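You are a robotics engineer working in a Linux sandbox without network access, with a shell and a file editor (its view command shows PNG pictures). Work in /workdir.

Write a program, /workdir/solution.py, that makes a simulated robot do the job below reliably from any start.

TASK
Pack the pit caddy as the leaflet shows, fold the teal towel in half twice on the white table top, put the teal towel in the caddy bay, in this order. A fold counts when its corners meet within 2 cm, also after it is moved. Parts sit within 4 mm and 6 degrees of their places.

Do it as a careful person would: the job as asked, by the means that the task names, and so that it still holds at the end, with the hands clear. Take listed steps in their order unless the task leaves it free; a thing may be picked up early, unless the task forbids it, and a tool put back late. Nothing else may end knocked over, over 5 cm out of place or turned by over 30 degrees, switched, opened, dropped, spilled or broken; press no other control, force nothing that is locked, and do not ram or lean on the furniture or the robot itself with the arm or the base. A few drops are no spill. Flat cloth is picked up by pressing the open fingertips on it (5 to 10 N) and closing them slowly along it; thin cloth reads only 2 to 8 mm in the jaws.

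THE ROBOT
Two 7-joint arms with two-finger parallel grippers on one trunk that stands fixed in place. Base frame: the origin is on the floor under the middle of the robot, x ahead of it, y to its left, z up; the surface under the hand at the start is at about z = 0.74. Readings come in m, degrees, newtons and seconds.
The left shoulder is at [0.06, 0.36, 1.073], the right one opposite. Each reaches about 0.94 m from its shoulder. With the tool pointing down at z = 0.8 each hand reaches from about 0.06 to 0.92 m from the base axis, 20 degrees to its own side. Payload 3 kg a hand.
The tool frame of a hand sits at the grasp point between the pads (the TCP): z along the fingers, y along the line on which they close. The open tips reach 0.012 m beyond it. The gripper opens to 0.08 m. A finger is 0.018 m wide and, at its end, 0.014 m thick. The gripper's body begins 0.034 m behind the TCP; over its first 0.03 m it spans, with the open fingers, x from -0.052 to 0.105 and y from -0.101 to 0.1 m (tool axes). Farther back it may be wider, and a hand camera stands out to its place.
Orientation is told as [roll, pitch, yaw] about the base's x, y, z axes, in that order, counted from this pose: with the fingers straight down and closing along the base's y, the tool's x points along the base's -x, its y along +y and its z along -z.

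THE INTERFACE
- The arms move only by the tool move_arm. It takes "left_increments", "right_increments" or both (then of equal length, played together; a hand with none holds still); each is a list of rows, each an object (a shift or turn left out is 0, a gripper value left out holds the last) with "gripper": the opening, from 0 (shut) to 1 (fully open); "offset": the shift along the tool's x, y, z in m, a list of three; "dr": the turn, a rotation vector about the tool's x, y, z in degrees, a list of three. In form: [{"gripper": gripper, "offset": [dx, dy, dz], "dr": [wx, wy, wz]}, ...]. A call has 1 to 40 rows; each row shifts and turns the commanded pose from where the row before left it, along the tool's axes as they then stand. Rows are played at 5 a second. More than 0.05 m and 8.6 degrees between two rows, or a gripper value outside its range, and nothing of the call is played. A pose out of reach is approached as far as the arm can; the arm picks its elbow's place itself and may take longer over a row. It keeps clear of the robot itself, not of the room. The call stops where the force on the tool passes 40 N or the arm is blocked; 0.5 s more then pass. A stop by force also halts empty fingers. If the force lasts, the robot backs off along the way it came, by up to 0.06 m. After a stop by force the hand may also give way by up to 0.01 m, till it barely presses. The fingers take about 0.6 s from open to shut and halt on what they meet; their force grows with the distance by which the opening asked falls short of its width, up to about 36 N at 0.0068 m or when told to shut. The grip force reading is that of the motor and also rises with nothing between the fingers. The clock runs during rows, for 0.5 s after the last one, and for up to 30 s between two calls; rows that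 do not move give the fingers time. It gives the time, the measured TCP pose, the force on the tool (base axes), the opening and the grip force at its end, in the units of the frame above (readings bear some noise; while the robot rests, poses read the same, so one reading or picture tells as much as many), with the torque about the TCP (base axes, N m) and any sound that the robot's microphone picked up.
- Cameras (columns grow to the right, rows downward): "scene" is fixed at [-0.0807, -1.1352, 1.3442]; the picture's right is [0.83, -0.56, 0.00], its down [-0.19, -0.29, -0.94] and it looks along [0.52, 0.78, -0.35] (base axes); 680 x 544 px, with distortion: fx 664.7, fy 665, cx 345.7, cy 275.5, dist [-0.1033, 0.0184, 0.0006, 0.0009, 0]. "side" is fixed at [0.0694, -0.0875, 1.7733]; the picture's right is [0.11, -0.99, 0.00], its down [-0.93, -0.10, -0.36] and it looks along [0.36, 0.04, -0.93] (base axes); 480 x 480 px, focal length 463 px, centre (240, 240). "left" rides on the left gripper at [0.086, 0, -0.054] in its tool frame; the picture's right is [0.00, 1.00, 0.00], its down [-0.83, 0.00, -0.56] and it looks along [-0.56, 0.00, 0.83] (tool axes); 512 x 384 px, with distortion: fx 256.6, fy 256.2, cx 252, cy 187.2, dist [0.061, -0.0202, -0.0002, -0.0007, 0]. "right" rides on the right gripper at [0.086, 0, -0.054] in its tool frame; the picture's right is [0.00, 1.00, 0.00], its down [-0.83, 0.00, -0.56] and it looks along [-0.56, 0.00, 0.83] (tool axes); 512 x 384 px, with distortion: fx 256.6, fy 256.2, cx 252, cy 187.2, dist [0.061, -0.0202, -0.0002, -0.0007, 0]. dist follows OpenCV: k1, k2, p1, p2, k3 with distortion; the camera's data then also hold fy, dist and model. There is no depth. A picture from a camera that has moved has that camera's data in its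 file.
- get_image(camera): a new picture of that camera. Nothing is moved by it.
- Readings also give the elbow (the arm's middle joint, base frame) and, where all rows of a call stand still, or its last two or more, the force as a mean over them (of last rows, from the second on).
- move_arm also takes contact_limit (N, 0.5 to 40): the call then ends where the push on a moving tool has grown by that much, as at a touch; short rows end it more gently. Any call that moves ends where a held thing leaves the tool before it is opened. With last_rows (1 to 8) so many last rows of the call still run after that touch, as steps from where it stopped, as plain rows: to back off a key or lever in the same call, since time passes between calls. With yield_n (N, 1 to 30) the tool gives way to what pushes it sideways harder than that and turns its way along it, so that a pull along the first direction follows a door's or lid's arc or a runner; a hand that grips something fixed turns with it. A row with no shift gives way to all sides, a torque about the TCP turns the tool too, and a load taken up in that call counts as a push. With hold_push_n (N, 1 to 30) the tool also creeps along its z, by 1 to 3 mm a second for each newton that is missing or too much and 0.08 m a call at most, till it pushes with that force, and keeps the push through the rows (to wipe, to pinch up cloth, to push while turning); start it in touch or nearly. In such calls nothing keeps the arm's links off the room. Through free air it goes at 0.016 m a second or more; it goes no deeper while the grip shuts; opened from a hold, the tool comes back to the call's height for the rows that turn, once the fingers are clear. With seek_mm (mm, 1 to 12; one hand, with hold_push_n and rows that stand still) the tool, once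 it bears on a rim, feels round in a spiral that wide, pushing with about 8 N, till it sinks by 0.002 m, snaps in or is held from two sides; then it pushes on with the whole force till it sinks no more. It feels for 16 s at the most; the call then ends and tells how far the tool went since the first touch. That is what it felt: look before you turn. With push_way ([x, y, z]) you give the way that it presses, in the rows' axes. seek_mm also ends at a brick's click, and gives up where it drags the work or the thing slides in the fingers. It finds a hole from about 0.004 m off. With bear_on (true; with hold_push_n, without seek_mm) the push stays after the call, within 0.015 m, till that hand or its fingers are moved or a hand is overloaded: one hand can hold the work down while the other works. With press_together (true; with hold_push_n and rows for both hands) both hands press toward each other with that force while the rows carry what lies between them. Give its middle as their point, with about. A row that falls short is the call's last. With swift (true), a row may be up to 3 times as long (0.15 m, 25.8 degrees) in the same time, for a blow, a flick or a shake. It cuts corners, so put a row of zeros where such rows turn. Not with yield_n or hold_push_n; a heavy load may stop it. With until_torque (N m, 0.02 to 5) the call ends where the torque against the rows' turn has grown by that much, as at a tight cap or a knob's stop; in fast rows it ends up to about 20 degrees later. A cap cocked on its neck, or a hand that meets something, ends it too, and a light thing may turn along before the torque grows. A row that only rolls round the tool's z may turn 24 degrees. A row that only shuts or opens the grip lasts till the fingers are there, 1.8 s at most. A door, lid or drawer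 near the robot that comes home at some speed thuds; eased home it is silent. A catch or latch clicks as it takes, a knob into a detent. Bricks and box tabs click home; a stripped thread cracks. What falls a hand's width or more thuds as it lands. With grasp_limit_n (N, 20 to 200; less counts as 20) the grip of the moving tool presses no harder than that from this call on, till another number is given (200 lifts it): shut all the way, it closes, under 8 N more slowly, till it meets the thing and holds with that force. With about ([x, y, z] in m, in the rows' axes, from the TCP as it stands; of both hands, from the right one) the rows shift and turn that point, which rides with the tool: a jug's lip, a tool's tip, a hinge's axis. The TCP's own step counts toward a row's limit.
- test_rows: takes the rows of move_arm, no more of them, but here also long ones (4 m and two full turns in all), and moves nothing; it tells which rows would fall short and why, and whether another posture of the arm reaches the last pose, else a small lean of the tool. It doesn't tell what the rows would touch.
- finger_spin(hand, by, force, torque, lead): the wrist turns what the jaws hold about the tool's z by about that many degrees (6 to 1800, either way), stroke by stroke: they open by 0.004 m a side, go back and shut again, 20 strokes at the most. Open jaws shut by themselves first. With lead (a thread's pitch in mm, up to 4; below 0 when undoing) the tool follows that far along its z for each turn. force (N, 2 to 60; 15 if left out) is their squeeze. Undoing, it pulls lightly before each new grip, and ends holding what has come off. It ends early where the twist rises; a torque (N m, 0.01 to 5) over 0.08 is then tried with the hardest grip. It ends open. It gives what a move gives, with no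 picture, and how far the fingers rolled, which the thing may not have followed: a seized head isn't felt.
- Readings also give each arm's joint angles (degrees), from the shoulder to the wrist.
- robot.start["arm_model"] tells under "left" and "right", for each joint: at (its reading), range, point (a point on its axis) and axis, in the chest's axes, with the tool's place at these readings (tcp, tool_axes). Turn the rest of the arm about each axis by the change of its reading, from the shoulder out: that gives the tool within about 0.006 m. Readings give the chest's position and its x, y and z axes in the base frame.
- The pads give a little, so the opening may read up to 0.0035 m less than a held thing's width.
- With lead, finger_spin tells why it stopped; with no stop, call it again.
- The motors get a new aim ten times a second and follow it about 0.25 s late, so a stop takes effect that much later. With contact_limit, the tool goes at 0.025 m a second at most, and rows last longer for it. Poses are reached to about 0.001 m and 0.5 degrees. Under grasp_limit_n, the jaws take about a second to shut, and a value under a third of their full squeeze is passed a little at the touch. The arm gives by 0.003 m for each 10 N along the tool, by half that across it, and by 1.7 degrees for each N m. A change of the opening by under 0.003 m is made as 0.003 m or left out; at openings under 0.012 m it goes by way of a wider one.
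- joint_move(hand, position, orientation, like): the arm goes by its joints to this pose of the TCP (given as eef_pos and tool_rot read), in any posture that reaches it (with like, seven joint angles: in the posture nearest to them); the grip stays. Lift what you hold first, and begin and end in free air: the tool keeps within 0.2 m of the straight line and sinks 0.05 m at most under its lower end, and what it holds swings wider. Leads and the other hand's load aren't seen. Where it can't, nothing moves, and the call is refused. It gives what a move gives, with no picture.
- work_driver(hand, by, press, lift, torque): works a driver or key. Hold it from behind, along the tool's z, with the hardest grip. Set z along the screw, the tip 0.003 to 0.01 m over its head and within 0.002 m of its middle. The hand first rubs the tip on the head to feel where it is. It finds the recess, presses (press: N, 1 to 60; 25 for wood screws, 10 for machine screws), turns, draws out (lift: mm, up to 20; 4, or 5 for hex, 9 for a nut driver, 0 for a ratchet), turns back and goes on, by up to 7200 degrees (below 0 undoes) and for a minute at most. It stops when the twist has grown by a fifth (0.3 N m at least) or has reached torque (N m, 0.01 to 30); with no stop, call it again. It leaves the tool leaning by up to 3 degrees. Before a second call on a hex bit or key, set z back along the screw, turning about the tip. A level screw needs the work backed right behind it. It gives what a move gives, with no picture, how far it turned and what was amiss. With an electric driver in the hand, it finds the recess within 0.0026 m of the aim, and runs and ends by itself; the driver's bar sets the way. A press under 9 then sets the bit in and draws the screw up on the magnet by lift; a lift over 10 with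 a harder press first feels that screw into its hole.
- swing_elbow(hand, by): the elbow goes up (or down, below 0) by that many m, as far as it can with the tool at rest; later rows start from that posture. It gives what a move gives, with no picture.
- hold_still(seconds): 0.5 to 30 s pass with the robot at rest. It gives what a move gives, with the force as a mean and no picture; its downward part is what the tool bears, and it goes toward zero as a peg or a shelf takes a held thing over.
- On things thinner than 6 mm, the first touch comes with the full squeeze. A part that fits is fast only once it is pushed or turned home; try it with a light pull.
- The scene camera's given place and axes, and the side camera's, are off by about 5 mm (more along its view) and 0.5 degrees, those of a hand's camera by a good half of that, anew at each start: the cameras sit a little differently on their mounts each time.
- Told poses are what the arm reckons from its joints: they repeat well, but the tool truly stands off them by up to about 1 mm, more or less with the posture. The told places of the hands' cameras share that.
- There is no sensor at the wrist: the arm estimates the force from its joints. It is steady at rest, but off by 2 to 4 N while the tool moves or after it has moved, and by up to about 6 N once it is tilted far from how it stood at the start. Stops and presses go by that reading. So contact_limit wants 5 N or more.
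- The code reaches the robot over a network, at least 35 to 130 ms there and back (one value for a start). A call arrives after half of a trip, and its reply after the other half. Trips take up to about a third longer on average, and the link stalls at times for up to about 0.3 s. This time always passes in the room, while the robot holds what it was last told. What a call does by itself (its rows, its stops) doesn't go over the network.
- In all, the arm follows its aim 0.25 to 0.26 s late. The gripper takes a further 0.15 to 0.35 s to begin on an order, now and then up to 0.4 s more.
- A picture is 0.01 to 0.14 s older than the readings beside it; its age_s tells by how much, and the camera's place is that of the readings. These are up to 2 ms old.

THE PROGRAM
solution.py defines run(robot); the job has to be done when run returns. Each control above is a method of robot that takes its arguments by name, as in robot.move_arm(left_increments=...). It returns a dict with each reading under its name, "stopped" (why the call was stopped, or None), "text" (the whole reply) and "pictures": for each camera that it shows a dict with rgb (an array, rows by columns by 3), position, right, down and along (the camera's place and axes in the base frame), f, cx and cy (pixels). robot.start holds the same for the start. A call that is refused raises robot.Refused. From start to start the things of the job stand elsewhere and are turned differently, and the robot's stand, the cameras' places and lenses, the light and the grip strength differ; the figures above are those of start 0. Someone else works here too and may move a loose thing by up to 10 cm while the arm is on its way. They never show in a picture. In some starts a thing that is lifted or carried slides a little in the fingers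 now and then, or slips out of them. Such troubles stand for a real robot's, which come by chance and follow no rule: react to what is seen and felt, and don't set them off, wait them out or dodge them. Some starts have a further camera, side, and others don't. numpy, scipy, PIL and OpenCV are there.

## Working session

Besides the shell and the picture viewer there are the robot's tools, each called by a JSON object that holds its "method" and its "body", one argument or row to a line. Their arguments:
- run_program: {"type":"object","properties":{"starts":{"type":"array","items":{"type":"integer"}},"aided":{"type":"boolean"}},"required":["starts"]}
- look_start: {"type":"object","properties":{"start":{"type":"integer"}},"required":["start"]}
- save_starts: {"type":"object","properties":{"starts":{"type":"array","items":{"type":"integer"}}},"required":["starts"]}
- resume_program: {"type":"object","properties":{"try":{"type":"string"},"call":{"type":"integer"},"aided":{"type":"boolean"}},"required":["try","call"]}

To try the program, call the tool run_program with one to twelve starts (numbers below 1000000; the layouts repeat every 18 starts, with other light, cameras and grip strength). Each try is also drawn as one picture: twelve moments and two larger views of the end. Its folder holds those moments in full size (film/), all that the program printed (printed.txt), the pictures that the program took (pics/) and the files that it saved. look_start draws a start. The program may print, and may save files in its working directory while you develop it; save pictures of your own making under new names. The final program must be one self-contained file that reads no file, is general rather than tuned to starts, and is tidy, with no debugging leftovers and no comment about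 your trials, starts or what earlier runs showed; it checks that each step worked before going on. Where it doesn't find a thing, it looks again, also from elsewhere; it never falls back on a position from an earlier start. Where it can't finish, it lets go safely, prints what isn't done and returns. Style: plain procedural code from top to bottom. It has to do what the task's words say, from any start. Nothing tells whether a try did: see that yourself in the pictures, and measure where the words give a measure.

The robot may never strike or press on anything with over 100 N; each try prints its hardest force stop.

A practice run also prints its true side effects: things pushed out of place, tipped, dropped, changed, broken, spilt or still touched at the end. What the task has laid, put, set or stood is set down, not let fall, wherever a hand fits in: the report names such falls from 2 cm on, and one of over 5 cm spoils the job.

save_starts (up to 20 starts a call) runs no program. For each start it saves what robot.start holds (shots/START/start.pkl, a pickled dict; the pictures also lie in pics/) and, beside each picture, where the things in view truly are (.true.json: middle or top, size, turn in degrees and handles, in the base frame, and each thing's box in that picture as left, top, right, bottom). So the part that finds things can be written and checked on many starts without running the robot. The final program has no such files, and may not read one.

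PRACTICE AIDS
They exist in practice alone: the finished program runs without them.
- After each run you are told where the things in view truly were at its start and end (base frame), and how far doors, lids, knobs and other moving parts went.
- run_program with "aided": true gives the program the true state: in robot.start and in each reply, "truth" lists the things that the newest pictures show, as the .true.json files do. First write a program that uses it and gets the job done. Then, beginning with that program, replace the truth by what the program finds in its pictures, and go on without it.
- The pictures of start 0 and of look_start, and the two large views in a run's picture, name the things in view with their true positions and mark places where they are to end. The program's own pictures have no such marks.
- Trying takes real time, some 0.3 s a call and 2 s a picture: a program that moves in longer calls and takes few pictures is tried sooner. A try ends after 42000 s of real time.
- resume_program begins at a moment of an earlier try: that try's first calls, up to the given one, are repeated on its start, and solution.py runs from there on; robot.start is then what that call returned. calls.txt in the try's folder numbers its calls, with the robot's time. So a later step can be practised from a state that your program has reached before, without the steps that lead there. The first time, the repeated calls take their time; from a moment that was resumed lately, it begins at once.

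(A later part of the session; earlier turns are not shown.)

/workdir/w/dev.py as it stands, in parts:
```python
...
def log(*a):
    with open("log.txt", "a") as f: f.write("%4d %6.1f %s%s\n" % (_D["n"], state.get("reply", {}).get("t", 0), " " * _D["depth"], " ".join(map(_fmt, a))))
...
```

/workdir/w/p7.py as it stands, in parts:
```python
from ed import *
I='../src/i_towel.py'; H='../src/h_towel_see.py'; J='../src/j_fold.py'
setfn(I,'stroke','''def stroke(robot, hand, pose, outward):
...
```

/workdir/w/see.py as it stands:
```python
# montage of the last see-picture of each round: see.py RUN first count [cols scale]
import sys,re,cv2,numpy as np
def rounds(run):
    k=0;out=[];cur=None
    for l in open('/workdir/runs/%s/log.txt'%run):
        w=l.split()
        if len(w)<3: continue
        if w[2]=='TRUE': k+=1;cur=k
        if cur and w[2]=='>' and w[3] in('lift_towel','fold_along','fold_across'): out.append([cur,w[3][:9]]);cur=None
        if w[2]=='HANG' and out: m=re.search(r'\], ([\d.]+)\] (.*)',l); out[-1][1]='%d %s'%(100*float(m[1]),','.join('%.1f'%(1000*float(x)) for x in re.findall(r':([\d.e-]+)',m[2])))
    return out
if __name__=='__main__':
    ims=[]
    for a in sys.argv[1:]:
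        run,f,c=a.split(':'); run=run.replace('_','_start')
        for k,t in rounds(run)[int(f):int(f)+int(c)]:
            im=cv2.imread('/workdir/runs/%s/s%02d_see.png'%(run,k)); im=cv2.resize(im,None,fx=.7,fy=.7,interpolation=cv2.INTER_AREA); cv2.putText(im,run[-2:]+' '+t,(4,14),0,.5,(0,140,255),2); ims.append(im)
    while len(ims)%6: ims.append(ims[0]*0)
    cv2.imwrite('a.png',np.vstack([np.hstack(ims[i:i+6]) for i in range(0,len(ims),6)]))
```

{"method": "resume_program", "body": {
  "try": "097_start52",
  "call": 539,
  "aided": true
}}

```text
start 52: the program ran to its end; ended at 1175 s after 198 calls; force stops 0; side effects: none; picture: runs/100_start52/film.png
truly, at the start (base frame, m): white dish wheel middle [0.381, 0.164, 0.752], turned 51.0 degrees; white dish wheel middle [0.468, 0.181, 0.752], turned -97.0 degrees; white dish wheel middle [0.568, 0.176, 0.752], turned -163.0 degrees; white dish wheel middle [0.666, 0.168, 0.752], turned 26.0 degrees; red oil bottle middle [0.467, -0.008, 0.784], turned -176.0 degrees; yellow oil bottle middle [0.66, 0.095, 0.784], turned 17.0 degrees; green oil bottle middle [0.604, 0.009, 0.784], turned -75.0 degrees; purple oil bottle middle [0.413, -0.032, 0.784], turned -103.0 degrees; short race pack middle [0.44, 0.075, 0.788], turned 119.0 degrees; short race pack middle [0.525, 0.058, 0.788], turned 79.0 degrees; teal towel middle [0.783, -0.042, 0.767], its own corners [[0.753, 0.011, 0.741], [0.677, -0.084, 0.747], [0.868, -0.072, 0.741], [0.831, 0.07, 0.745]], 19% lying open; white table top top [0.65, -0.05, 0.74], turned -90.0 degrees; caddy bay top [0.458, 0.38, 0.744], turned -90.0 degrees; pit caddy middle [0.51, 0.38, 0.799], turned -90.0 degrees; yellow club t-shirt middle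 [0.525, -0.408, 0.776], its own corners (two of the hem, then the upper outer ends) [[0.446, -0.408, 0.742], [0.517, -0.397, 0.742], [0.572, -0.5, 0.741], [0.47, -0.325, 0.741]], the middle of its top edge [0.606, -0.42, 0.745], 19% lying open; leaflet middle [0.834, 0.378, 0.873], turned -89.0 degrees
truly, at the end (base frame, m): white dish wheel middle [0.602, 0.469, 0.756], turned 121.0 degrees; white dish wheel middle [0.602, 0.469, 0.831], turned -106.0 degrees; white dish wheel middle [0.602, 0.469, 0.806], turned -42.0 degrees; white dish wheel middle [0.602, 0.47, 0.781], turned 176.0 degrees; red oil bottle middle [0.577, 0.408, 0.788], turned -116.0 degrees; yellow oil bottle middle [0.629, 0.409, 0.788], turned -42.0 degrees; green oil bottle middle [0.578, 0.278, 0.788], turned -44.0 degrees; purple oil bottle middle [0.629, 0.279, 0.788], turned -132.0 degrees; short race pack middle [0.604, 0.365, 0.792], turned 90.0 degrees; short race pack middle [0.604, 0.323, 0.792], turned 91.0 degrees; teal towel middle [0.624, -0.108, 0.742], its own corners [[0.861, -0.08, 0.748], [0.725, -0.301, 0.756], [0.389, -0.124, 0.747], [0.518, 0.085, 0.761]], 96% lying open; white table top top [0.65, -0.05, 0.74], turned -90.0 degrees; caddy bay top [0.457, 0.38, 0.744], turned -90.0 degrees; yellow club t-shirt middle [0.524, -0.41, 0.776], its own corners (two of the hem, then the upper outer ends) [[0.445, -0.408, 0.742], [0.517, -0.397, 0.742], [0.572, -0.5, 0.741], [0.47, -0.326, 0.741]], the middle of its top edge [0.606, -0.42, 0.745], 19% lying open
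```

```bash
cd /workdir/w; python3 seq.py 100; grep -E "TIP|TRUE|lay_flat  |smooth_corner ->" ../runs/100_start52/log.txt | cut -c1-170; python3 see.py 100_52:0:9; cp a.png b.png; python3 mont.py a.png 6 0.6 ../runs/100_start52/t0*.png; cat mont.py
```

```text
100_start52 24 h S?+++ one 31 18 34
   6  820.1 TRUE [ 0.422  0.03   0.741  0.637  0.179  0.749  0.797 -0.152  0.743  0.674 -0.236  0.759] [0.262 0.368 0.15  0.367 0.417 0.417]
  24  855.5 > lay_flat  [left, right] 0.2498 -2
  36  876.7 TRUE [ 0.801 -0.222  0.755  0.752  0.035  0.749  0.367 -0.031  0.743  0.433 -0.269  0.741] [0.262 0.391 0.247 0.371 0.474 0.441]
  36  876.7  smooth_corner -> None 
  42  884.4   TIP 6.5 6 15
  47  892.6   TIP -0.5 4 10
  47  892.6  smooth_corner -> True 
  54  903.8   TIP 1 1 3
  59  912.0   TIP -2 4 5
  59  912.0  smooth_corner -> True 
  65  918.8   TIP 9.5 12 8
  70  927.1   TIP 0.5 5 1
  70  927.1  smooth_corner -> True 
  77  934.8 TRUE [ 0.808 -0.223  0.749  0.756  0.043  0.741  0.366 -0.027  0.745  0.433 -0.268  0.741] [0.271 0.396 0.25  0.378 0.484 0.448]
  97  977.5 > lay_flat  [right] 0 -1
 111 1002.9 TRUE [ 0.611  0.108  0.741  0.6   -0.037  0.741  0.721 -0.287  0.76   0.633 -0.116  0.77 ] [0.145 0.278 0.193 0.227 0.41  0.09 ]
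 126 1036.1 > lay_flat  [left, right] 0.3191 -1
 138 1057.0 TRUE [ 0.483  0.201  0.741  0.38   0.096  0.741  0.379 -0.235  0.752  0.473 -0.055  0.741] [0.147 0.331 0.203 0.256 0.448 0.177]
 154 1086.4 > lay_flat  [left, right] 0.1894 0
 166 1108.1 TRUE [ 0.389 -0.006  0.746  0.443 -0.109  0.763  0.78  -0.133  0.757  0.723  0.065  0.742] [0.118 0.338 0.207 0.341 0.411 0.33 ]
 182 1147.8 > lay_flat  [left, right] 0.3447 -2
 198 1174.9 TRUE [ 0.861 -0.08   0.748  0.725 -0.301  0.756  0.389 -0.124  0.747  0.518  0.085  0.761] [0.26  0.38  0.246 0.381 0.474 0.438]
import sys,cv2,numpy as np
out,cols,sc=sys.argv[1],int(sys.argv[2]),float(sys.argv[3]); ims=[]
W,H=int(512*sc),int(384*sc)
for f in sys.argv[4:]:
    im=cv2.imread(f)
    if 'scene' in f: im=im[170:500,200:640]
    k=min(W/im.shape[1],H/im.shape[0]); im=cv2.resize(im,None,fx=k,fy=k,interpolation=cv2.INTER_AREA)[:H,:W]
    c=np.zeros((H,W,3),np.uint8); c[:im.shape[0],:im.shape[1]]=im; cv2.putText(c,f[:-4],(3,13),0,.45,(0,255,255),1); ims.append(c)
while len(ims)%cols: ims.append(ims[0]*0)
cv2.imwrite(out,np.vstack([np.hstack(ims[i:i+cols]) for i in range(0,len(ims),cols)]))
```

View /workdir/w/b.png

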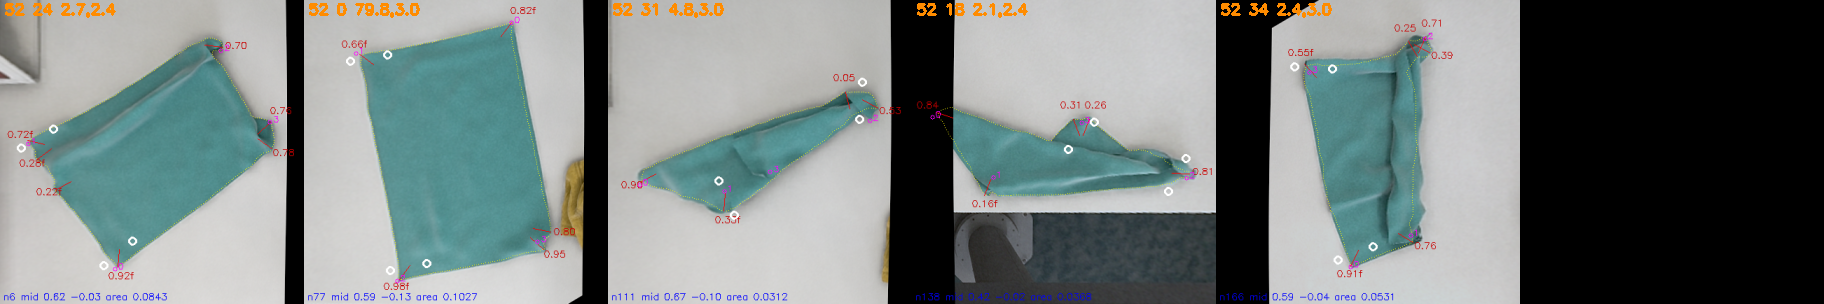

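```bash
cd /workdir/w; sed -i "s#'\.\./src/#'src/#g" p7.py; awk '$1>=77 && $1<=97' ../runs/100_start52/log.txt | cut -c1-330; cat ../src/c_move.py; cat ../src/d_world.py
```

```text
  77  934.8 TRUE [ 0.808 -0.223  0.749  0.756  0.043  0.741  0.366 -0.027  0.745  0.433 -0.268  0.741] [0.271 0.396 0.25  0.378 0.484 0.448]
  77  934.8 free_hems -> [[[ 0.752   0.0375]
  77  934.8 > lift_towel
  78  934.8   in_reach -> True 
  78  934.8  plan_lift -> [{left:{tip:[0.7509 0.0373],inward:[-0.5639 -0.8258],square:True,flat:True,score:3},right:{tip:[ 0.3694 -0.0346],inward:[ 0.8258 -0.5639],square:True,flat:True,score:3}}, {left:[   0.7481    0.0209    0.7536    0.       12.     -170.329 ],right:[  0.3896  -0.0465   0.7539   0.     -15.      11.671 ]}] 
  82  941.2   move None [] [l, [0.7479 0.0207 0.758 ], [ 0.9 -0.8  2.3], 0.045]
  83  942.8   move None [] [l, [0.748  0.0204 0.755 ], [ 0.  -0.5  5.7], 0.0102, [ 0.    0.11 -0.25], [   0.1   11.9 -170.4]]
  84  948.4  nip  {left:[   0.7481    0.0209    0.7536    0.       12.     -170.329 ]} -> True {left:0.0102,right:0.045} 
  86  949.9   move None [] [r, [ 0.39   -0.0468  0.7592], [ 0.9 -1.7 -0.7], 0.045]
  87  951.5   move None [] [r, [ 0.3901 -0.0466  0.7558], [-1.5 -2.1  5. ], 0.003, [ 0.32  0.18 -0.13], [ -0.2 -15.   11.8]]
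  88  961.1  nip  {right:[  0.3896  -0.0465   0.7539   0.     -15.      11.671 ]} -> True {left:0.0102,right:0.003} 
  92  967.7   STOP stopped in row 5 (left hand): the held thing left the tool; the commanded pose is now the measured one [] [l, [0.4797 0.149  1.1397], [-0.2 -1.7  0.7], 0] [r, [ 0.4788 -0.2346  1.1396], [ 0.   0.5 -1.2], 0.003]
  93  969.8  pull_taut  0.46 -> 0.3755 
  97  977.5  HANG [[right], 0] {left:0.0798,right:0.003}
  97  977.5  HANG [[right], 0] {left:0.0798,right:0.003}
  97  977.5 lift_towel -> [[right], 0, -1] 
  97  977.5 > lay_flat  [right] 0 -1


# ---------------------------------------------------------------- moving

def note(reply, exact=()):
    """Keeps the readings, and from them the estimate of each hand's commanded pose."""
    state["reply"] = reply
    for hand in HANDS:
        pose = np.array(list(reply[hand + "_eef_pos"]) + list(reply[hand + "_tool_rot"]), float)
        aim = state["aim"].get(hand, pose)
        pose[3:] = aim[3:] + wrap(pose[3:] - aim[3:])
        error = pose - aim
        near = np.linalg.norm(error[:3]) < 0.002 and np.abs(error[3:]).max() < 0.8
        state["aim"][hand] = aim + error * (0.25 if near and hand not in exact else 1.0)
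        state["pose"][hand] = pose
        state["width"][hand] = reply[hand + "_gripper_width"]


def rows_through(poses):
    """The rows that lead from the first pose through the others."""
    rows = []
    for a, b in zip(poses, poses[1:]):
        axes = tool_axes(a)
        twist = Rotation.from_matrix(axes.T @ tool_axes(b)).as_rotvec(degrees=True)
        rows.append({"offset": (axes.T @ (b[:3] - a[:3])).tolist(), "dr": twist.tolist()})
    return rows


def fine_paths(ways, step, swing):
    """Each hand's waypoints cut into equally many steps, from its commanded pose on."""
    paths = {hand: [state["aim"][hand]] for hand in ways}
    for goals in zip(*ways.values()):
        gaps = [np.asarray(goal, float) - paths[hand][-1] for hand, goal in zip(ways, goals)]
        count = max(max(np.linalg.norm(gap[:3]) / step, np.hypot(abs(gap[3]) + abs(gap[5]), gap[4]) / swing)
                    for gap in gaps)
        for hand, goal in zip(ways, goals):
            paths[hand] += list(segment(paths[hand][-1], goal, max(int(np.ceil(count)), 1) + 1)[1:])
    return paths


def wall_gap(elbow):
    """How far an elbow may still swing before the arm touches the wall on the left."""
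    return state["walls"][1] - 0.055 - np.asarray(elbow)[..., 1]


def mind_elbow(robot, hand):
    """Raises an elbow that has swung outward, away from the wall beside the robot."""
    elbow = state["reply"][hand + "_elbow"]
    astray = SIDE[hand] * (elbow - arm_points(hand, state["pose"][hand])[0])[1]
    if astray > (0.015 if wall_gap(elbow) < 0.08 else 0.07):
        note(robot.swing_elbow(hand=hand, by=0.2))


def roomy(hand, pose):
    """The pose, moved ahead till the elbow no longer has to swing back behind the shoulder."""
    pose = np.array(pose, float)
    while arm_points(hand, pose)[0, 0] < SHOULDERS[hand][0] - 0.005:
        pose[0] += 0.01
    return pose


def move(robot, ways, step=0.04, opening=None, **options):
    """Moves hands through their waypoints together; returns why it stopped, or None."""
    paths = fine_paths(ways, step, 7.5)
    near_wall = "left" in ways and wall_gap(arm_points("left", np.array(paths["left"]))[:, 0]).min() < 0.13
    batch = 40 if step < 0.02 else 4 if near_wall else 10
    for first in range(0, len(next(iter(paths.values()))) - 1, batch):
        rows = {}
        for hand, path in paths.items():
            stretch = path[first:first + batch + 1]
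            rows[hand + "_increments"] = rows_through(stretch)
            if opening is not None:
                rows[hand + "_increments"][0]["gripper"] = float(np.clip(opening / 0.08, 0, 1))
            state["aim"][hand] = stretch[-1]
        reply = robot.move_arm(**rows, **options)
        note(reply, exact=ways if reply["stopped"] else ())
        for hand in ways if step > 0.01 and not options else ():
            mind_elbow(robot, hand)
        if reply["stopped"] or "out of reach" in reply["text"]:
            return reply["stopped"] or "out of reach"
    return None


def go(robot, hand, *poses, **options):
    return move(robot, {hand: poses}, **options)


def trust_readings(*hands):
    """Counts the next move from the measured pose, which takes out the arm's steady error."""
    for hand in hands:
        state["aim"][hand] = state["pose"][hand].copy()


def set_jaws(robot, hand, opening, **options):
    note(robot.move_arm(**{hand + "_increments": [{"gripper": float(np.clip(opening / 0.08, 0, 1))}]}, **options))
    return state["width"][hand]


def in_reach(robot, ways):
    """Whether the arms can follow these waypoints from where they are."""
    paths = fine_paths(ways, 1.0, 45.0)
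    try:
        reply = robot.test_rows(**{hand + "_increments": rows_through(path) for hand, path in paths.items()})
    except robot.Refused:
        return False
    return "fall short" not in reply["text"]


def at_height(pose, height):
    return np.r_[pose[:2], state["table"] + height, pose[3:]]


def raised(pose, by):
    return np.asarray(pose, float) + [0, 0, by, 0, 0, 0]


SHOULDERS = {"left": np.array([0.06, 0.36, 1.073]), "right": np.array([0.06, -0.36, 1.073])}
SIDE = {"left": 1.0, "right": -1.0}


def wrist_yaw(hand, place, yaw):
    """The yaw as the wrist can reach it at this place, and how many degrees it has to spare."""
    middle = heading(np.asarray(place)[..., :2] - SHOULDERS[hand][:2]) - 45.0 * SIDE[hand]
    off = wrap(yaw - middle)
    return middle + off, 164.0 - np.abs(off)


def strain(hand, poses):
    """How awkward poses are for the arm, from 0 (easy) to 1 and more (not to be used)."""
    fingers = tool_axes(poses)[..., 2]
    wrist = poses[..., :3] - 0.207 * fingers - SHOULDERS[hand]
    stretch = length(wrist)
    bend = 10 + 100 * stretch - np.degrees(np.arcsin(dot(fingers[..., :2], unit(wrist[..., :2]))))
    return np.max([0 * stretch, (stretch - 0.68) / 0.11, (0.42 - stretch) / 0.12, (40 - bend) / 20,
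                   (60 - wrist_yaw(hand, poses, poses[..., 5])[1]) / 45], axis=0)


ARM_RADII = np.array([0.08, 0.08, 0.08, 0.08, 0.075, 0.06, 0.05, 0.035, 0.035, 0.025])


def arm_points(hand, poses):
    """Points along an arm whose elbow is up, from the elbow to the hand's camera."""
    across, along, fingers = np.moveaxis(tool_axes(poses), -1, 0)
    flange = poses[..., :3] - 0.207 * fingers - SHOULDERS[hand]
    wrist = flange - 0.088 * unit(flange - dot(flange, fingers)[..., None] * fingers)
    reach, line = length(wrist)[..., None], unit(wrist)
    out = (0.327 ** 2 - 0.393 ** 2 + reach ** 2) / (2 * reach)
    elbow = out * line + np.sqrt(np.maximum(0.327 ** 2 - out ** 2, 0)) * unit(UP - line[..., 2:] * line)
    palm = flange + 0.13 * fingers
    points = [*np.linspace(elbow, wrist, 5), flange, flange + 0.07 * fingers,
              palm + 0.07 * along, palm - 0.07 * along, palm + 0.09 * across]
    return np.stack(points, -2) + SHOULDERS[hand]


def effort(ways, apart=0.09):
    """The worst strain along the hands' ways; it counts too if the arms aren't this far apart."""
    worst = [strain(hand, poses) for hand, poses in ways.items()]
    if len(ways) == 2:
        left, right = (arm_points(hand, ways[hand]) for hand in HANDS)
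        gaps = length(left[..., None, :] - right[..., None, :, :]) - ARM_RADII - ARM_RADII[:, None]
        worst.append((apart - gaps.min(axis=(-2, -1))) / 0.08)
    return np.max(worst, axis=(0, -1))


def hand_blocks(opening):
    """The hand as boxes in its tool frame: low corners and high corners."""
    half = opening / 2
    blocks = [([-0.020, -0.102, -0.055], [0.020, 0.102, -0.034]),
              ([-0.030, -0.103, -0.125], [0.030, 0.103, -0.055]),
              ([-0.052, -0.030, -0.090], [-0.030, 0.030, -0.050]),
              ([0.072, -0.016, -0.082], [0.108, 0.016, -0.043]),
              ([0.030, -0.007, -0.105], [0.060, 0.007, -0.079]),
              ([0.060, -0.007, -0.090], [0.080, 0.007, -0.069]),
              ([-0.060, -0.090, -0.170], [0.060, 0.090, -0.125]),
              ([-0.075, -0.075, -0.290], [0.075, 0.075, -0.170])]
    for thick, top, bottom in ((0.015, -0.008, 0.012), (0.019, -0.014, -0.008), (0.023, -0.02, -0.014),
                               (0.027, -0.034, -0.02)):
        blocks.append(([-0.010, half, top], [0.010, half + thick, bottom]))
        blocks.append(([-0.010, -half - thick, top], [0.010, -half, bottom]))
    return np.array(blocks, np.float32).transpose(1, 0, 2)


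def clearance(pose, opening, cloud):
    """The least distance from the hand at this pose to the cloud's points; 0 at the table or a wall."""
    axes = tool_axes(pose)
    low, high = hand_blocks(opening)
    middles, sizes = pose[:3] + (low + high) / 2 @ axes.T, (high - low) / 2 @ np.abs(axes.T)
    if (middles - sizes)[:, 2].min() < state["table"] + 0.001 or ((middles + sizes)[:, :2] > state["walls"]).any():
        return 0.0
    local = ((cloud - pose[:3]) @ axes).astype(np.float32)
    local = local[(np.abs(local[:, :2]).max(axis=1) < 0.14) & (local[:, 2] < 0.045)]
    if not len(local):
        return 0.03
    outside = np.maximum(np.maximum(low - local[:, None], local[:, None] - high), 0)
    return min(0.03, float(np.sqrt((outside ** 2).sum(axis=2).min())))


# ---------------------------------------------------------------- the things and their shapes

BOTTLE_COLOURS = ("purple", "green", "yellow", "red")
CADDY_HALF = np.array([0.1478, 0.1277])
CADDY_CORNER, RIM_HEIGHT, FOOT_HEIGHT, FOOT_INSET = 0.012, 0.0355, 0.0015, 0.002
CADDY_WALL, CADDY_FLOOR, CADDY_DIVIDER = 0.037, 0.004, 0.042
POST, POST_TOP = np.array([0.094, 0.088]), 0.118
SOCKETS, SOCKET_TOP = (np.array([0.094, -0.016]), np.array([0.094, -0.058])), 0.036
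RINGS = {"yellow": np.array([0.120, 0.028]), "red": np.array([0.068, 0.028]),
         "purple": np.array([0.120, -0.102]), "green": np.array([0.068, -0.102])}
RING_TOP, RING_RADII = 0.028, (0.0144, 0.0180)
BAY, BAY_HALF = np.array([-0.052, 0.0]), np.array([0.092, 0.124])
WHEEL_RADIUS, WHEEL_HEIGHT = 0.029, 0.025
DISH_RADIUS = 0.022
PACK_SIZE, PACK_ROUNDING = np.array([0.025, 0.047, 0.096]), 0.0004
LABEL = np.array([[-0.0202, 0.036], [0.0202, 0.036], [0.0202, 0.0865], [-0.0202, 0.0865]])
BAND, CAP = (0.030, 0.050), (0.058, 0.074)
HEIGHTS = {"wheel": WHEEL_HEIGHT, "pack": 0.096, "bottle": 0.088}
LEAFLET_HALF, LEAFLET_SLOPE = 0.21, np.array([0.150, 0.263])


def placed(frame, points):
    """Points of a thing that stands on the table at frame (x, y, yaw), in the base frame."""
    return np.asarray(points, float) @ turn(frame[2]).T + [frame[0], frame[1], state["table"]]


def in_caddy(spot, height=0.0):
    return placed(state["caddy"], [spot[0], spot[1], height])


def caddy_spots(points):
    """Where these points lie over the caddy's floor."""
    return (np.asarray(points)[..., :2] - state["caddy"][:2]) @ turn(state["caddy"][2])[:2, :2]


def span(low, high, gap):
    return np.linspace(low, high, int(np.ceil((high - low) / gap)) + 1)


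def drum(radius, bottom, top):
    return np.vstack([arc(radius, z, count=max(4, int(radius / 0.0009))) for z in span(bottom, top, 0.007)])


def block(low, high, gap=0.007):
    return lattice(*[span(a, b, gap) for a, b in zip(low, high)])


def part_cloud(part):
    if part["kind"] == "wheel":
        points = np.vstack([drum(WHEEL_RADIUS, 0, WHEEL_HEIGHT), arc(0.015, WHEEL_HEIGHT, count=10)])
    elif part["kind"] == "pack":
        points = block(PACK_SIZE * [-0.5, -0.5, 0], PACK_SIZE * [0.5, 0.5, 1], 0.0085)
    else:
        points = np.vstack([drum(0.014, 0, 0.054), drum(0.009, 0.058, 0.074), drum(0.003, 0.081, 0.088)])
    return part["foot"] + points @ part["axes"].T


def caddy_cloud():
    u, v = CADDY_HALF
    pieces = [block([x - 0.002, -v, 0.016], [x + 0.002, v, CADDY_WALL]) for x in (0.002 - u, CADDY_DIVIDER, u - 0.002)]
    pieces += [block([-u, y - 0.002, 0.016], [u, y + 0.002, CADDY_WALL]) for y in (0.002 - v, v - 0.002)]
    pieces += [drum(0.018, 0.02, RING_TOP) + np.r_[spot, 0] for spot in RINGS.values()]
    pieces += [block([-0.027, -0.016, SOCKET_TOP], [0.027, 0.016, SOCKET_TOP]) + np.r_[spot, 0] for spot in SOCKETS]
    pieces.append(drum(0.002, 0.01, POST_TOP) + np.r_[POST, 0])
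    return placed(state["caddy"], np.vstack(pieces))


def leaflet_cloud():
    sheet = lattice(span(0, 1, 0.03), span(-LEAFLET_HALF, LEAFLET_HALF, 0.012))
    face = np.c_[sheet[:, 0] * LEAFLET_SLOPE[0], sheet[:, 1], sheet[:, 0] * LEAFLET_SLOPE[1]]
    stand = block([0.02, -LEAFLET_HALF, 0], [0.19, LEAFLET_HALF, 0.26], 0.02)
    stand = stand[stand[:, 2] * LEAFLET_SLOPE[0] < stand[:, 0] * LEAFLET_SLOPE[1]]
    return placed(state["leaflet"], np.vstack([face, stand]))


def make_seats():
    """The places in the caddy, in the leaflet's order."""
    seats = [("wheel", "dark", POST, CADDY_FLOOR + level * WHEEL_HEIGHT, POST_TOP) for level in range(4)]
    seats += [("pack", "blue", spot, CADDY_FLOOR, SOCKET_TOP) for spot in SOCKETS]
    seats += [("bottle", colour, RINGS[colour], CADDY_FLOOR, RING_TOP) for colour in BOTTLE_COLOURS]
    return [dict(zip(("kind", "colour", "spot", "rest", "rim"), seat), filled=False) for seat in seats]


def seated(seat, frame=None):
    """The part as it sits in this seat, with the caddy at frame or where it was last seen."""
    frame = state["caddy"] if frame is None else frame
    return {"kind": seat["kind"], "colour": seat["colour"], "foot": placed(frame, [*seat["spot"], seat["rest"]]),
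            "axes": turn(frame[2] + 90)}


def packed_clouds(frame=None):
    return [part_cloud(seated(seat, frame)) for seat in state["seats"] if seat["filled"]]


def obstacles(without=()):
    """Points on everything that stands on the table, except the given parts."""
    loose = [part_cloud(part) for part in state["parts"] if not any(part is other for other in without)]
    return np.vstack([caddy_cloud(), leaflet_cloud(), *state["heaps"].values(), *packed_clouds(), *loose])
```

```bash
cd /workdir/w; cat > t40.py <<'EOF'
import sys,re,glob,numpy as np
np.set_printoptions(suppress=True,linewidth=200)
def arr(s): return np.array([float(x) for x in re.findall(r'-?\d+\.?\d*(?:e-?\d+)?',s)])
R=[]
for d in sorted(sum((glob.glob('/workdir/runs/%s*'%a) for a in sys.argv[1:]),[])):
    tc=None;cur=None;k=0
    for l in open(d+'/log.txt'):
        w=l.split()
        if len(w)<3: continue
        if w[2]=='TRUE':
            k+=1;tc=arr(l[l.index('['):l.index(']')]).reshape(4,3)
            if cur and 'sp' in cur: cur['after']=tc; cur['k2']=k; R.append(cur)
            cur=None
        elif w[2]=='plan_lift':
            ps=re.findall(r'tip:\[(.*?)\],inward:\[(.*?)\],(.*?)\}',l)
            if len(ps)==2: cur=dict(d=d[-11:],k=k,before=tc,tips=[arr(p[0]) for p in ps],sq=['square:True' in p[2] for p in ps],fl=['flat:True' in p[2] for p in ps])
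        elif w[2]=='HANG' and cur:
            m=re.search(r'\[\[(.*?)\], ([\d.]+)\] (.*)',l)
            if ',' in m[1]: cur['sp']=float(m[2]); cur['w']=arr(m[3])*1000
n=0
for r in R:
    dist=[np.linalg.norm(r['before'][:,:2]-t,axis=1) for t in r['tips']]; i,j=[x.argmin() for x in dist]
    if max(x.min() for x in dist)<.012 and all(r['fl']) and (i-j)%2:
        a=r['after']; b=r['before']; L=lambda c,p,q:1000*np.linalg.norm(c[p,:2]-c[q,:2]); oi=(2*i-j)%4; oj=(2*j-i)%4
        print(r['d'][:3],r['d'][-2:],r['k'],r['k2'],'sq%d%d'%tuple(r['sq']),'sp %3d'%(r['sp']*1000),r['w'],'held %3d sides %3d %3d trail %3d (before %3d)'%(L(a,i,j),L(a,i,oi),L(a,j,oj),L(a,oi,oj),L(b,oi,oj)),'z',np.round(1000*(a[[i,j,oi,oj],2]-.74)))
print(len(R))
EOF
python3 t40.py 096 097
```

```text
096 38 4 5 sq11 sp 356 [2.2 2.6] held 382 sides 254 262 trail 395 (before 340) z [ 2. 16.  1.  6.]
096 38 20 21 sq11 sp 253 [2.2 1.9] held 264 sides 371 351 trail 255 (before 252) z [5. 1. 1. 1.]
096 39 4 5 sq11 sp 374 [2.4 1.8] held 382 sides 255 262 trail 393 (before 364) z [3. 1. 1. 6.]
096 39 13 14 sq01 sp 227 [2.4 2.1] held 263 sides 386 354 trail 252 (before 195) z [ 1.  1.  5. 21.]
096 39 15 16 sq11 sp 356 [2.7 2.4] held 385 sides 259 258 trail 371 (before 329) z [15.  3. 14.  1.]
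096 39 16 17 sq11 sp 369 [2.1 2.1] held 378 sides 265 254 trail 381 (before 371) z [15.  1. 14.  1.]
096 41 11 12 sq01 sp 398 [2.7 1.5] held 370 sides 237 120 trail 176 (before 373) z [11.  4.  5.  1.]
096 41 14 15 sq11 sp 256 [2.1 2.1] held 239 sides 373 360 trail 272 (before 271) z [1. 1. 1. 1.]
096 41 15 16 sq11 sp 251 [3.  2.4] held 253 sides 383 358 trail 257 (before 239) z [16.  1.  1. 23.]
096 42 9 10 sq11 sp 397 [2.1 1.7] held 377 sides 264 260 trail 396 (before 378) z [ 1. 20.  1.  1.]
096 42 12 13 sq11 sp 354 [2.3 2.3] held 360 sides 232 234 trail 383 (before 387) z [ 1.  1.  1. 20.]
096 42 20 21 sq11 sp 365 [2.3 2.7] held 375 sides 248 241 trail 391 (before 380) z [1. 1. 7. 1.]
096 42 21 22 sq11 sp 230 [2.5 1.7] held 262 sides 373 384 trail 268 (before 241) z [ 1.  1. 13.  1.]
096 42 29 30 sq11 sp 212 [2.5 2.3] held 233 sides 368 363 trail 244 (before 210) z [ 1.  1. 17. 20.]
096 43 3 4 sq11 sp 387 [2.4 2. ] held 377 sides 260 255 trail 397 (before 388) z [17.  1.  1.  2.]
096 43 17 18 sq11 sp 251 [2.7 2.7] held 271 sides 360 373 trail 253 (before 253) z [ 4.  1.  1. 10.]
096 45 16 17 sq11 sp 379 [1.8 1.8] held 392 sides 268 267 trail 389 (before 302) z [ 5.  8.  1. 11.]
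096 45 18 19 sq11 sp 363 [3.6 2.4] held 394 sides  14  23 trail 386 (before 387) z [ 3.  1. 19. 10.]
096 46 4 5 sq11 sp 239 [2.9 3.2] held 272 sides 359 301 trail 272 (before 208) z [3. 1. 8. 6.]
096 46 16 17 sq11 sp 357 [1.9 1.9] held 366 sides 254 261 trail 394 (before 327) z [28.  4.  1.  1.]
096 46 17 18 sq11 sp 247 [2.9 1.9] held 260 sides 375 384 trail 272 (before 254) z [1. 3. 7. 1.]
096 49 15 16 sq11 sp 234 [2.4 2.5] held 269 sides 367 357 trail 262 (before 212) z [ 2.  6. 15. 10.]
097 50 9 10 sq01 sp 237 [3.6 1.7] held 252 sides 342 255 trail 263 (before 146) z [20. 15.  1.  1.]
097 50 12 13 sq11 sp 356 [2.2 3.1] held 385 sides 252 249 trail 359 (before 372) z [1. 6. 6. 5.]
097 50 13 14 sq11 sp 322 [2.5 2.8] held 338 sides 256 244 trail 386 (before 385) z [26.  1.  8.  1.]
097 50 14 15 sq11 sp 350 [2.2 1.7] held 354 sides 229 211 trail 379 (before 338) z [35. 35.  8.  9.]
097 51 11 12 sq11 sp 366 [2.4 2.8] held 389 sides 246 260 trail 366 (before 356) z [2. 5. 1. 1.]
097 51 12 13 sq01 sp 339 [2.8 2.4] held 359 sides 227 230 trail 394 (before 389) z [1. 1. 1. 1.]
097 51 14 15 sq11 sp 369 [1.8 2.4] held 368 sides 251 261 trail 376 (before 365) z [15. 16. 17. 10.]
097 51 15 16 sq01 sp 371 [1.8 2.4] held 373 sides 259 256 trail 379 (before 368) z [21. 15. 14. 19.]
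097 51 17 18 sq01 sp 352 [2.  1.8] held 377 sides 248 239 trail 378 (before 376) z [11.  1.  9. 23.]
097 51 18 19 sq10 sp 350 [1.8 2.8] held 363 sides 260 241 trail 384 (before 377) z [10.  1. 18.  3.]
097 52 10 11 sq10 sp 342 [2.1 2.7] held 367 sides 217 176 trail 385 (before 380) z [31. 15.  1. 10.]
097 52 19 20 sq11 sp 368 [2.7 2.7] held 383 sides 251 252 trail 378 (before 320) z [18. 16.  1. 22.]
097 53 6 7 sq10 sp 236 [2.3 2.6] held 241 sides 334 359 trail 261 (before 248) z [ 1.  1. 11.  1.]
097 54 14 15 sq11 sp 358 [2.4 1.8] held 382 sides 239 273 trail 373 (before 352) z [10. 15. 30.  1.]
097 55 5 6 sq11 sp 365 [2.  2.6] held 375 sides 258 256 trail 395 (before 362) z [18.  2.  1. 10.]
097 55 24 25 sq10 sp 371 [2.7 2.7] held 358 sides 252 242 trail 368 (before 345) z [ 5. 24. 27.  1.]
097 55 29 30 sq11 sp 370 [3.1 2.6] held 378 sides 256 233 trail 378 (before 377) z [15.  1.  2. 20.]
097 56 4 5 sq11 sp 357 [2.4 2.9] held 392 sides 259 262 trail 388 (before 316) z [1. 5. 1. 2.]
097 56 14 15 sq11 sp 345 [2.8 2.8] held 384 sides 258 261 trail 393 (before 240) z [1. 1. 6. 1.]
097 57 8 9 sq11 sp 375 [1.9 2.4] held 363 sides 240 238 trail 366 (before 343) z [ 1. 22.  1.  8.]
097 57 22 23 sq11 sp 352 [3.  2.4] held 385 sides 258 226 trail 368 (before 352) z [ 2.  1.  1. 21.]
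097 57 25 26 sq10 sp 348 [3.  2.7] held 378 sides 256 237 trail 384 (before 370) z [16. 19. 15.  2.]
097 57 27 28 sq01 sp 363 [3.8 2.7] held 350 sides   8  53 trail 364 (before 375) z [ 5. 33. 10. 30.]
097 58 14 15 sq11 sp 316 [2.6 2. ] held 374 sides 258 245 trail 385 (before 280) z [1. 1. 7. 1.]
097 58 25 26 sq11 sp 359 [2.2 2.6] held 363 sides 250 259 trail 384 (before 357) z [25.  5.  1.  1.]
097 60 18 19 sq11 sp 393 [1.9 1.5] held 360 sides 264 262 trail 384 (before 374) z [19. 10.  9. 13.]
328
```

```bash
cd /workdir/w; for s in 53 54; do n=$(grep -n "> give_up" ../runs/097_start$s/log.txt | cut -d: -f1); echo $s $n; done; grep -n -B32 "> give_up" ../runs/097_start53/log.txt | head -34 | cut -c1-210;  grep -n -B22 "> give_up" ../runs/097_start54/log.txt | tail -23 | cut -c1-210; grep -A12 "> fold_across" ../runs/097_start60/log.txt | head -8 | cut -c1-200;  grep -h -B6 "fold_along -> False" ../runs/097_start5[027]/log.txt | cut -c1-170
```

```text
53 571 677
54 905
539- 744 1096.3 SWING stand_back left [0.11, 0.2951, 1.389] [0.1101, 0.294, 1.389] [ 52.  -0.   1. 128.  -9.  38.  29.] [ 52.   0.   1. 128.  -9.  38.  29.]
540- 745 1097.2 SWING stand_back right [0.2961, -0.4358, 1.286] [0.2989, -0.407, 1.291] [ -27.   36.   27.   73.   -8.   87. -151.] [ -14.   34.   10.   73.    1.   87. -156.]
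541- 749 1102.0 TRUE [ 0.343 -0.173  0.741  0.346 -0.182  0.744  0.682 -0.379  0.741  0.681 -0.374  0.741] [0.01  0.39  0.005 0.393 0.397 0.386]
542- 749 1102.0 RECT [395. 133. 395. 132.] 9.2 -> [[ 0.5765 -0.17  ], [0.4941 0.8694]]
543- 749 1102.0 NOSTRIPPICS
544- 749 1102.0 clean_edge -> None 
545- 749 1102.0 > fold_across  [ 0.5765 -0.17  ] [0.4941 0.8694]
546- 750 1102.0  in_reach -> True 
547- 752 1104.9  edge_near view752l [ 0.5765 -0.17  ] [0.4941 0.8694] -> [ 0.5747 -0.173 ] 
548- 752 1104.9  > take_ridge  left [ 0.5747 -0.173 ] [0.4941 0.8694]
549- 754 1106.2    move None [] [l, [ 0.5737 -0.1743  0.7587], [-1.1 -0.9 -0.4], 0.0447]
550- 755 1107.8    move None [] [l, [ 0.5747 -0.175   0.7554], [-1.4 -0.6  5.8], 0.0032, [-0.02 -0.2   0.25], [   0.4  -14.7 -119.8]]
551- 756 1114.3   nip  {left:[   0.5739   -0.1744    0.7539    0.      -15.     -119.6109]} -> True {left:0.0032,right:0.0447} 
552- 760 1121.2   TEXT right hand out of reach, approached as far as the arm can: row 9 (row 9: joint 6, 7 at its end (1 is at the shoulder); short by 0.008 m and 1.0 degrees)
553- 761 1125.6   SWING mind_elbow right [0.238, -0.504, 1.306] [0.238, -0.504, 1.306] [ -59.   39.   75.  122.  148.  -32. -209.] [ -59.   39.   75.  122.  148.  -32. -209.]
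554- 761 1126.4  take_ridge -> True 
555- 762 1126.4  RIDGE left True {left:0.0032,right:0.0043} [ 0.524 -0.245  0.741  0.516 -0.254  0.746  0.541 -0.266  0.745  0.552 -0.258  0.741] {left:[   0.5746   -0.1744    0.9502   -0.3     -11.3    -119.3 
556- 763 1126.4    short: left hand would fall short: row 4, 5 (row 4: the arm would meet the other arm; short by 0.032 m and 10.0 degrees; another posture 
557- 763 1126.4   in_reach -> False 
558- 764 1126.4    short: left hand would fall short: row 4 (row 4: the arm would meet the other arm; short by 0.009 m and 4.0 degrees; another posture of t
559- 764 1126.4   in_reach -> False 
560- 765 1126.4    short: left hand would fall short: row 4, 5, 6, 7 (row 4: the arm would meet the other arm; short by 0.043 m and 16.0 degrees; another po
561- 765 1126.4   in_reach -> False 
562- 766 1126.4    short: left hand would fall short: row 4 (row 4: the arm would meet the other arm; short by 0.009 m and 4.0 degrees; another posture of t
563- 766 1126.4   in_reach -> False 
564- 767 1126.4    short: left hand would fall short: row 4, 5 (row 4: the arm would meet the other arm; short by 0.033 m and 10.0 degrees; another posture 
565- 767 1126.4   in_reach -> False 
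566- 768 1126.4    short: left hand would fall short: row 4, 5 (row 4: the arm would meet the other arm; short by 0.063 m and 32.0 degrees; another posture 
567- 768 1126.4   in_reach -> False 
568- 769 1126.4    short: left hand would fall short: row 3, 4, 5 (row 3: the arm would meet the other arm; short by 0.034 m and 14.0 degrees; another postu
569- 769 1126.4   in_reach -> False 
570- 769 1126.4  reach_lay -> None [0.5   0.866] [   0.57   -0.17    0.95   -0.38  -11.38 -119.3 ] [  0.52  -0.27   0.92  -0.5  -26.2   60.2 ] 
571: 769 1126.4  > give_up 
--
883-1242 1978.7    move None [] [l, [ 0.5702 -0.1756  0.7575], [-2.2 -0.3  0.4], 0.045]
884-1243 1980.3    move None [] [l, [ 0.5703 -0.1767  0.7556], [0.  0.2 6. ], 0.0033, [ 0.   -0.03 -0.12], [   0.1  -14.7 -119.3]]
885-1244 1985.6   nip  {left:[   0.5695   -0.176     0.7539    0.      -15.     -119.5599]} -> True {left:0.0033,right:0.0447} 
886-1248 1992.1   TEXT right hand out of reach, approached as far as the arm can: row 9 (row 9: joint 6, 7 at its end (1 is at the shoulder); short by 0.007 m and 1.0 degrees)
887-1249 1996.5   SWING mind_elbow right [0.235, -0.5058, 1.307] [0.235, -0.5058, 1.307] [ -60.   39.   76.  122.  148.  -33. -210.] [ -60.   39.   76.  122.  148.  -33. -210.]
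888-1249 1997.3  take_ridge -> True 
889-1250 1997.3  RIDGE left True {left:0.0033,right:0.0045} [ 0.496 -0.244  0.743  0.528 -0.234  0.753  0.537 -0.262  0.741  0.54  -0.276  0.754] {left:[   0.5703   -0.1765    0.9496   -0.1     -11.1    -119.8 
890-1251 1997.3    short: left hand would fall short: row 4, 5 (row 4: the arm would meet the other arm; short by 0.02 m and 7.0 degrees; another posture of
891-1251 1997.3   in_reach -> False 
892-1252 1997.3    short: left hand would fall short: row 4 (row 4: the arm would meet the other arm; short by 0.009 m and 4.0 degrees; another posture of t
893-1252 1997.3   in_reach -> False 
894-1253 1997.3    short: left hand would fall short: row 4, 5, 6, 7 (row 4: the arm would meet the other arm; short by 0.045 m and 14.0 degrees; another po
895-1253 1997.3   in_reach -> False 
896-1254 1997.3    short: left hand would fall short: row 4, 5, 6, 7 (row 4: the arm would meet the other arm; short by 0.042 m and 16.0 degrees; another po
897-1254 1997.3   in_reach -> False 
898-1255 1997.3    short: left hand would fall short: row 4 (row 4: the arm would meet the other arm; short by 0.02 m and 7.0 degrees; another posture of th
899-1255 1997.3   in_reach -> False 
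900-1256 1997.3    short: left hand would fall short: row 4 (row 4: the arm would meet the other arm; short by 0.071 m and 30.0 degrees; another posture of 
901-1256 1997.3   in_reach -> False 
902-1257 1997.3    short: left hand would fall short: row 4 (row 4: the arm would meet the other arm; short by 0.055 m and 27.0 degrees; another posture of 
903-1257 1997.3   in_reach -> False 
904-1257 1997.3  reach_lay -> None [0.5   0.866] [   0.57   -0.18    0.95   -0.1   -11.1  -119.72] [  0.51  -0.28   0.92  -0.2  -26.    60.5 ] 
905:1257 1997.3  > give_up 
 797 1348.0 > fold_across  [ 0.4565 -0.038 ] [-0.9379 -0.347 ]
 797 1348.0 fold_across -> False 
 797 1348.0 > lift_towel
 798 1348.0   in_reach -> True 
 798 1348.0  plan_lift -> [{left:{tip:[0.5145 0.1931],inward:[-0.4234 -0.906 ],square:True,score:0.6345,flat:False},right:{tip:[ 0.6393 -0.1755],inward:[-0.9444  0.3287],square:False,score:0.6873,flat
 801 1352.6  SWING mind_elbow right [0.285, -0.3839, 1.309] [0.2799, -0.369, 1.314] [ -19.   31.   38.  114.   -8.   49. -115.] [ -14.   30.   32.  114.   -3.   49. -118.]
 803 1355.0   move None [] [l, [0.5042 0.1642 0.7598], [ 0.5 -0.8  1.9], 0.0446]
 804 1356.7   move None [] [l, [0.5037 0.1643 0.7566], [ 0.5 -0.4  5.2], 0.0022, [0.14 0.15 0.03], [  0.  -15.3 -89.8]]
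 692 1199.5 lay_flat -> None 
 694 1202.1 SWING stand_back left [0.0477, 0.3319, 1.398] [0.0477, 0.3319, 1.398] [  5. -15.  20. 139.  -6.  61. -62.] [  5. -16.  20. 139.  -6.  61. -62.]
 695 1203.1 SWING stand_back right [0.03, -0.3221, 1.396] [0.03, -0.3221, 1.396] [  3. -18.  28. 140.  -2.  62. -59.] [  3. -18.  28. 140.  -2.  62. -59.]
 698 1207.1 TRUE [ 0.663 -0.215  0.741  0.408 -0.188  0.741  0.403  0.184  0.748  0.672  0.166  0.759] [0.256 0.372 0.27  0.382 0.476 0.442]
 698 1207.1 clean_edge -> [[ 0.6575 -0.2196], [0.6777 0.1678]] 
 698 1207.1 > fold_along  [ 0.6575 -0.2196] [0.6777 0.1678]
 698 1207.1 fold_along -> False 
--
 751 1320.6 lay_flat -> None cpu1.0
 753 1322.6 SWING stand_back left [0.0581, 0.3568, 1.4] [0.0581, 0.3568, 1.4] [ 25. -15.   3. 139. -11.  62. -57.] [ 25. -15.   3. 139. -11.  62. -56.]
 754 1323.6 SWING stand_back right [0.0311, -0.3181, 1.396] [0.0311, -0.3181, 1.396] [  0. -18.  31. 139.  -2.  62. -59.] [  0. -18.  31. 139.  -2.  62. -59.]
 757 1327.0 TRUE [ 0.594 -0.209  0.741  0.361 -0.134  0.741  0.376  0.204  0.766  0.631  0.176  0.748] [0.245 0.339 0.257 0.387 0.468 0.411]
 757 1327.0 clean_edge -> [[ 0.6006 -0.2014], [0.6325 0.1838]] 
 757 1327.0 > fold_along  [ 0.6006 -0.2014] [0.6325 0.1838]
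 757 1327.0 fold_along -> False 
--
 852 1366.8 lay_flat -> None 
 854 1368.7 SWING stand_back left [0.2841, 0.2581, 1.287] [0.2848, 0.258, 1.287] [ 25.  34.  -3.  73.  -8.  79. -55.] [ 25.  34.  -3.  73.  -8.  79. -55.]
 855 1369.5 SWING stand_back right [0.303, -0.327, 1.289] [0.303, -0.327, 1.289] [  8.  34.  -2.  75.  17.  73. -98.] [  8.  34.  -2.  75.  17.  73. -98.]
 858 1372.5 TRUE [ 0.701  0.152  0.747  0.505  0.166  0.741  0.552 -0.222  0.748  0.784 -0.158  0.757] [0.197 0.391 0.241 0.321 0.403 0.428]
 858 1372.5 clean_edge -> [[0.5051 0.1561], [ 0.5475 -0.2166]] 
 858 1372.5 > fold_along  [0.5051 0.1561] [ 0.5475 -0.2166]
 858 1372.5 fold_along -> False 
--
 955 1587.7 lay_flat -> None cpu1.4
 957 1590.2 SWING stand_back left [0.043, 0.334, 1.398] [0.043, 0.334, 1.398] [  7. -16.  20. 139.  -5.  64. -52.] [  7. -16.  20. 139.  -5.  64. -52.]
 958 1591.1 SWING stand_back right [0.0511, -0.3391, 1.399] [0.0511, -0.3391, 1.399] [ 16. -15.  16. 138.  -9.  60. -64.] [ 16. -15.  16. 138.  -9.  60. -64.]
 961 1594.1 TRUE [ 0.356  0.193  0.741  0.615  0.216  0.751  0.639 -0.162  0.741  0.399 -0.157  0.76 ] [0.26  0.379 0.241 0.353 0.454 0.431]
 961 1594.1 clean_edge -> [[ 0.6372 -0.1634], [0.616  0.2204]] 
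 961 1594.1 > fold_along  [ 0.6372 -0.1634] [0.616  0.2204]
 961 1594.1 fold_along -> False 
--
1011 1713.8 lay_flat -> None cpu1.4
1013 1715.9 SWING stand_back left [0.047, 0.3381, 1.399] [0.0458, 0.3381, 1.399] [ 11. -16.  17. 139.  -6.  64. -50.] [ 11. -16.  17. 139.  -6.  64. -50.]
1014 1716.8 SWING stand_back right [0.035, -0.333, 1.398] [0.035, -0.333, 1.398] [  9. -17.  22. 140.  -6.  60. -67.] [  9. -17.  22. 140.  -6.  60. -67.]
1017 1719.8 TRUE [ 0.35   0.19   0.741  0.599  0.213  0.741  0.635 -0.179  0.741  0.386 -0.179  0.756] [0.25  0.394 0.249 0.371 0.466 0.446]
1017 1719.8 clean_edge -> [[ 0.6356 -0.1766], [0.5984 0.2117]] 
1017 1719.8 > fold_along  [ 0.6356 -0.1766] [0.5984 0.2117]
1017 1719.8 fold_along -> False 
```

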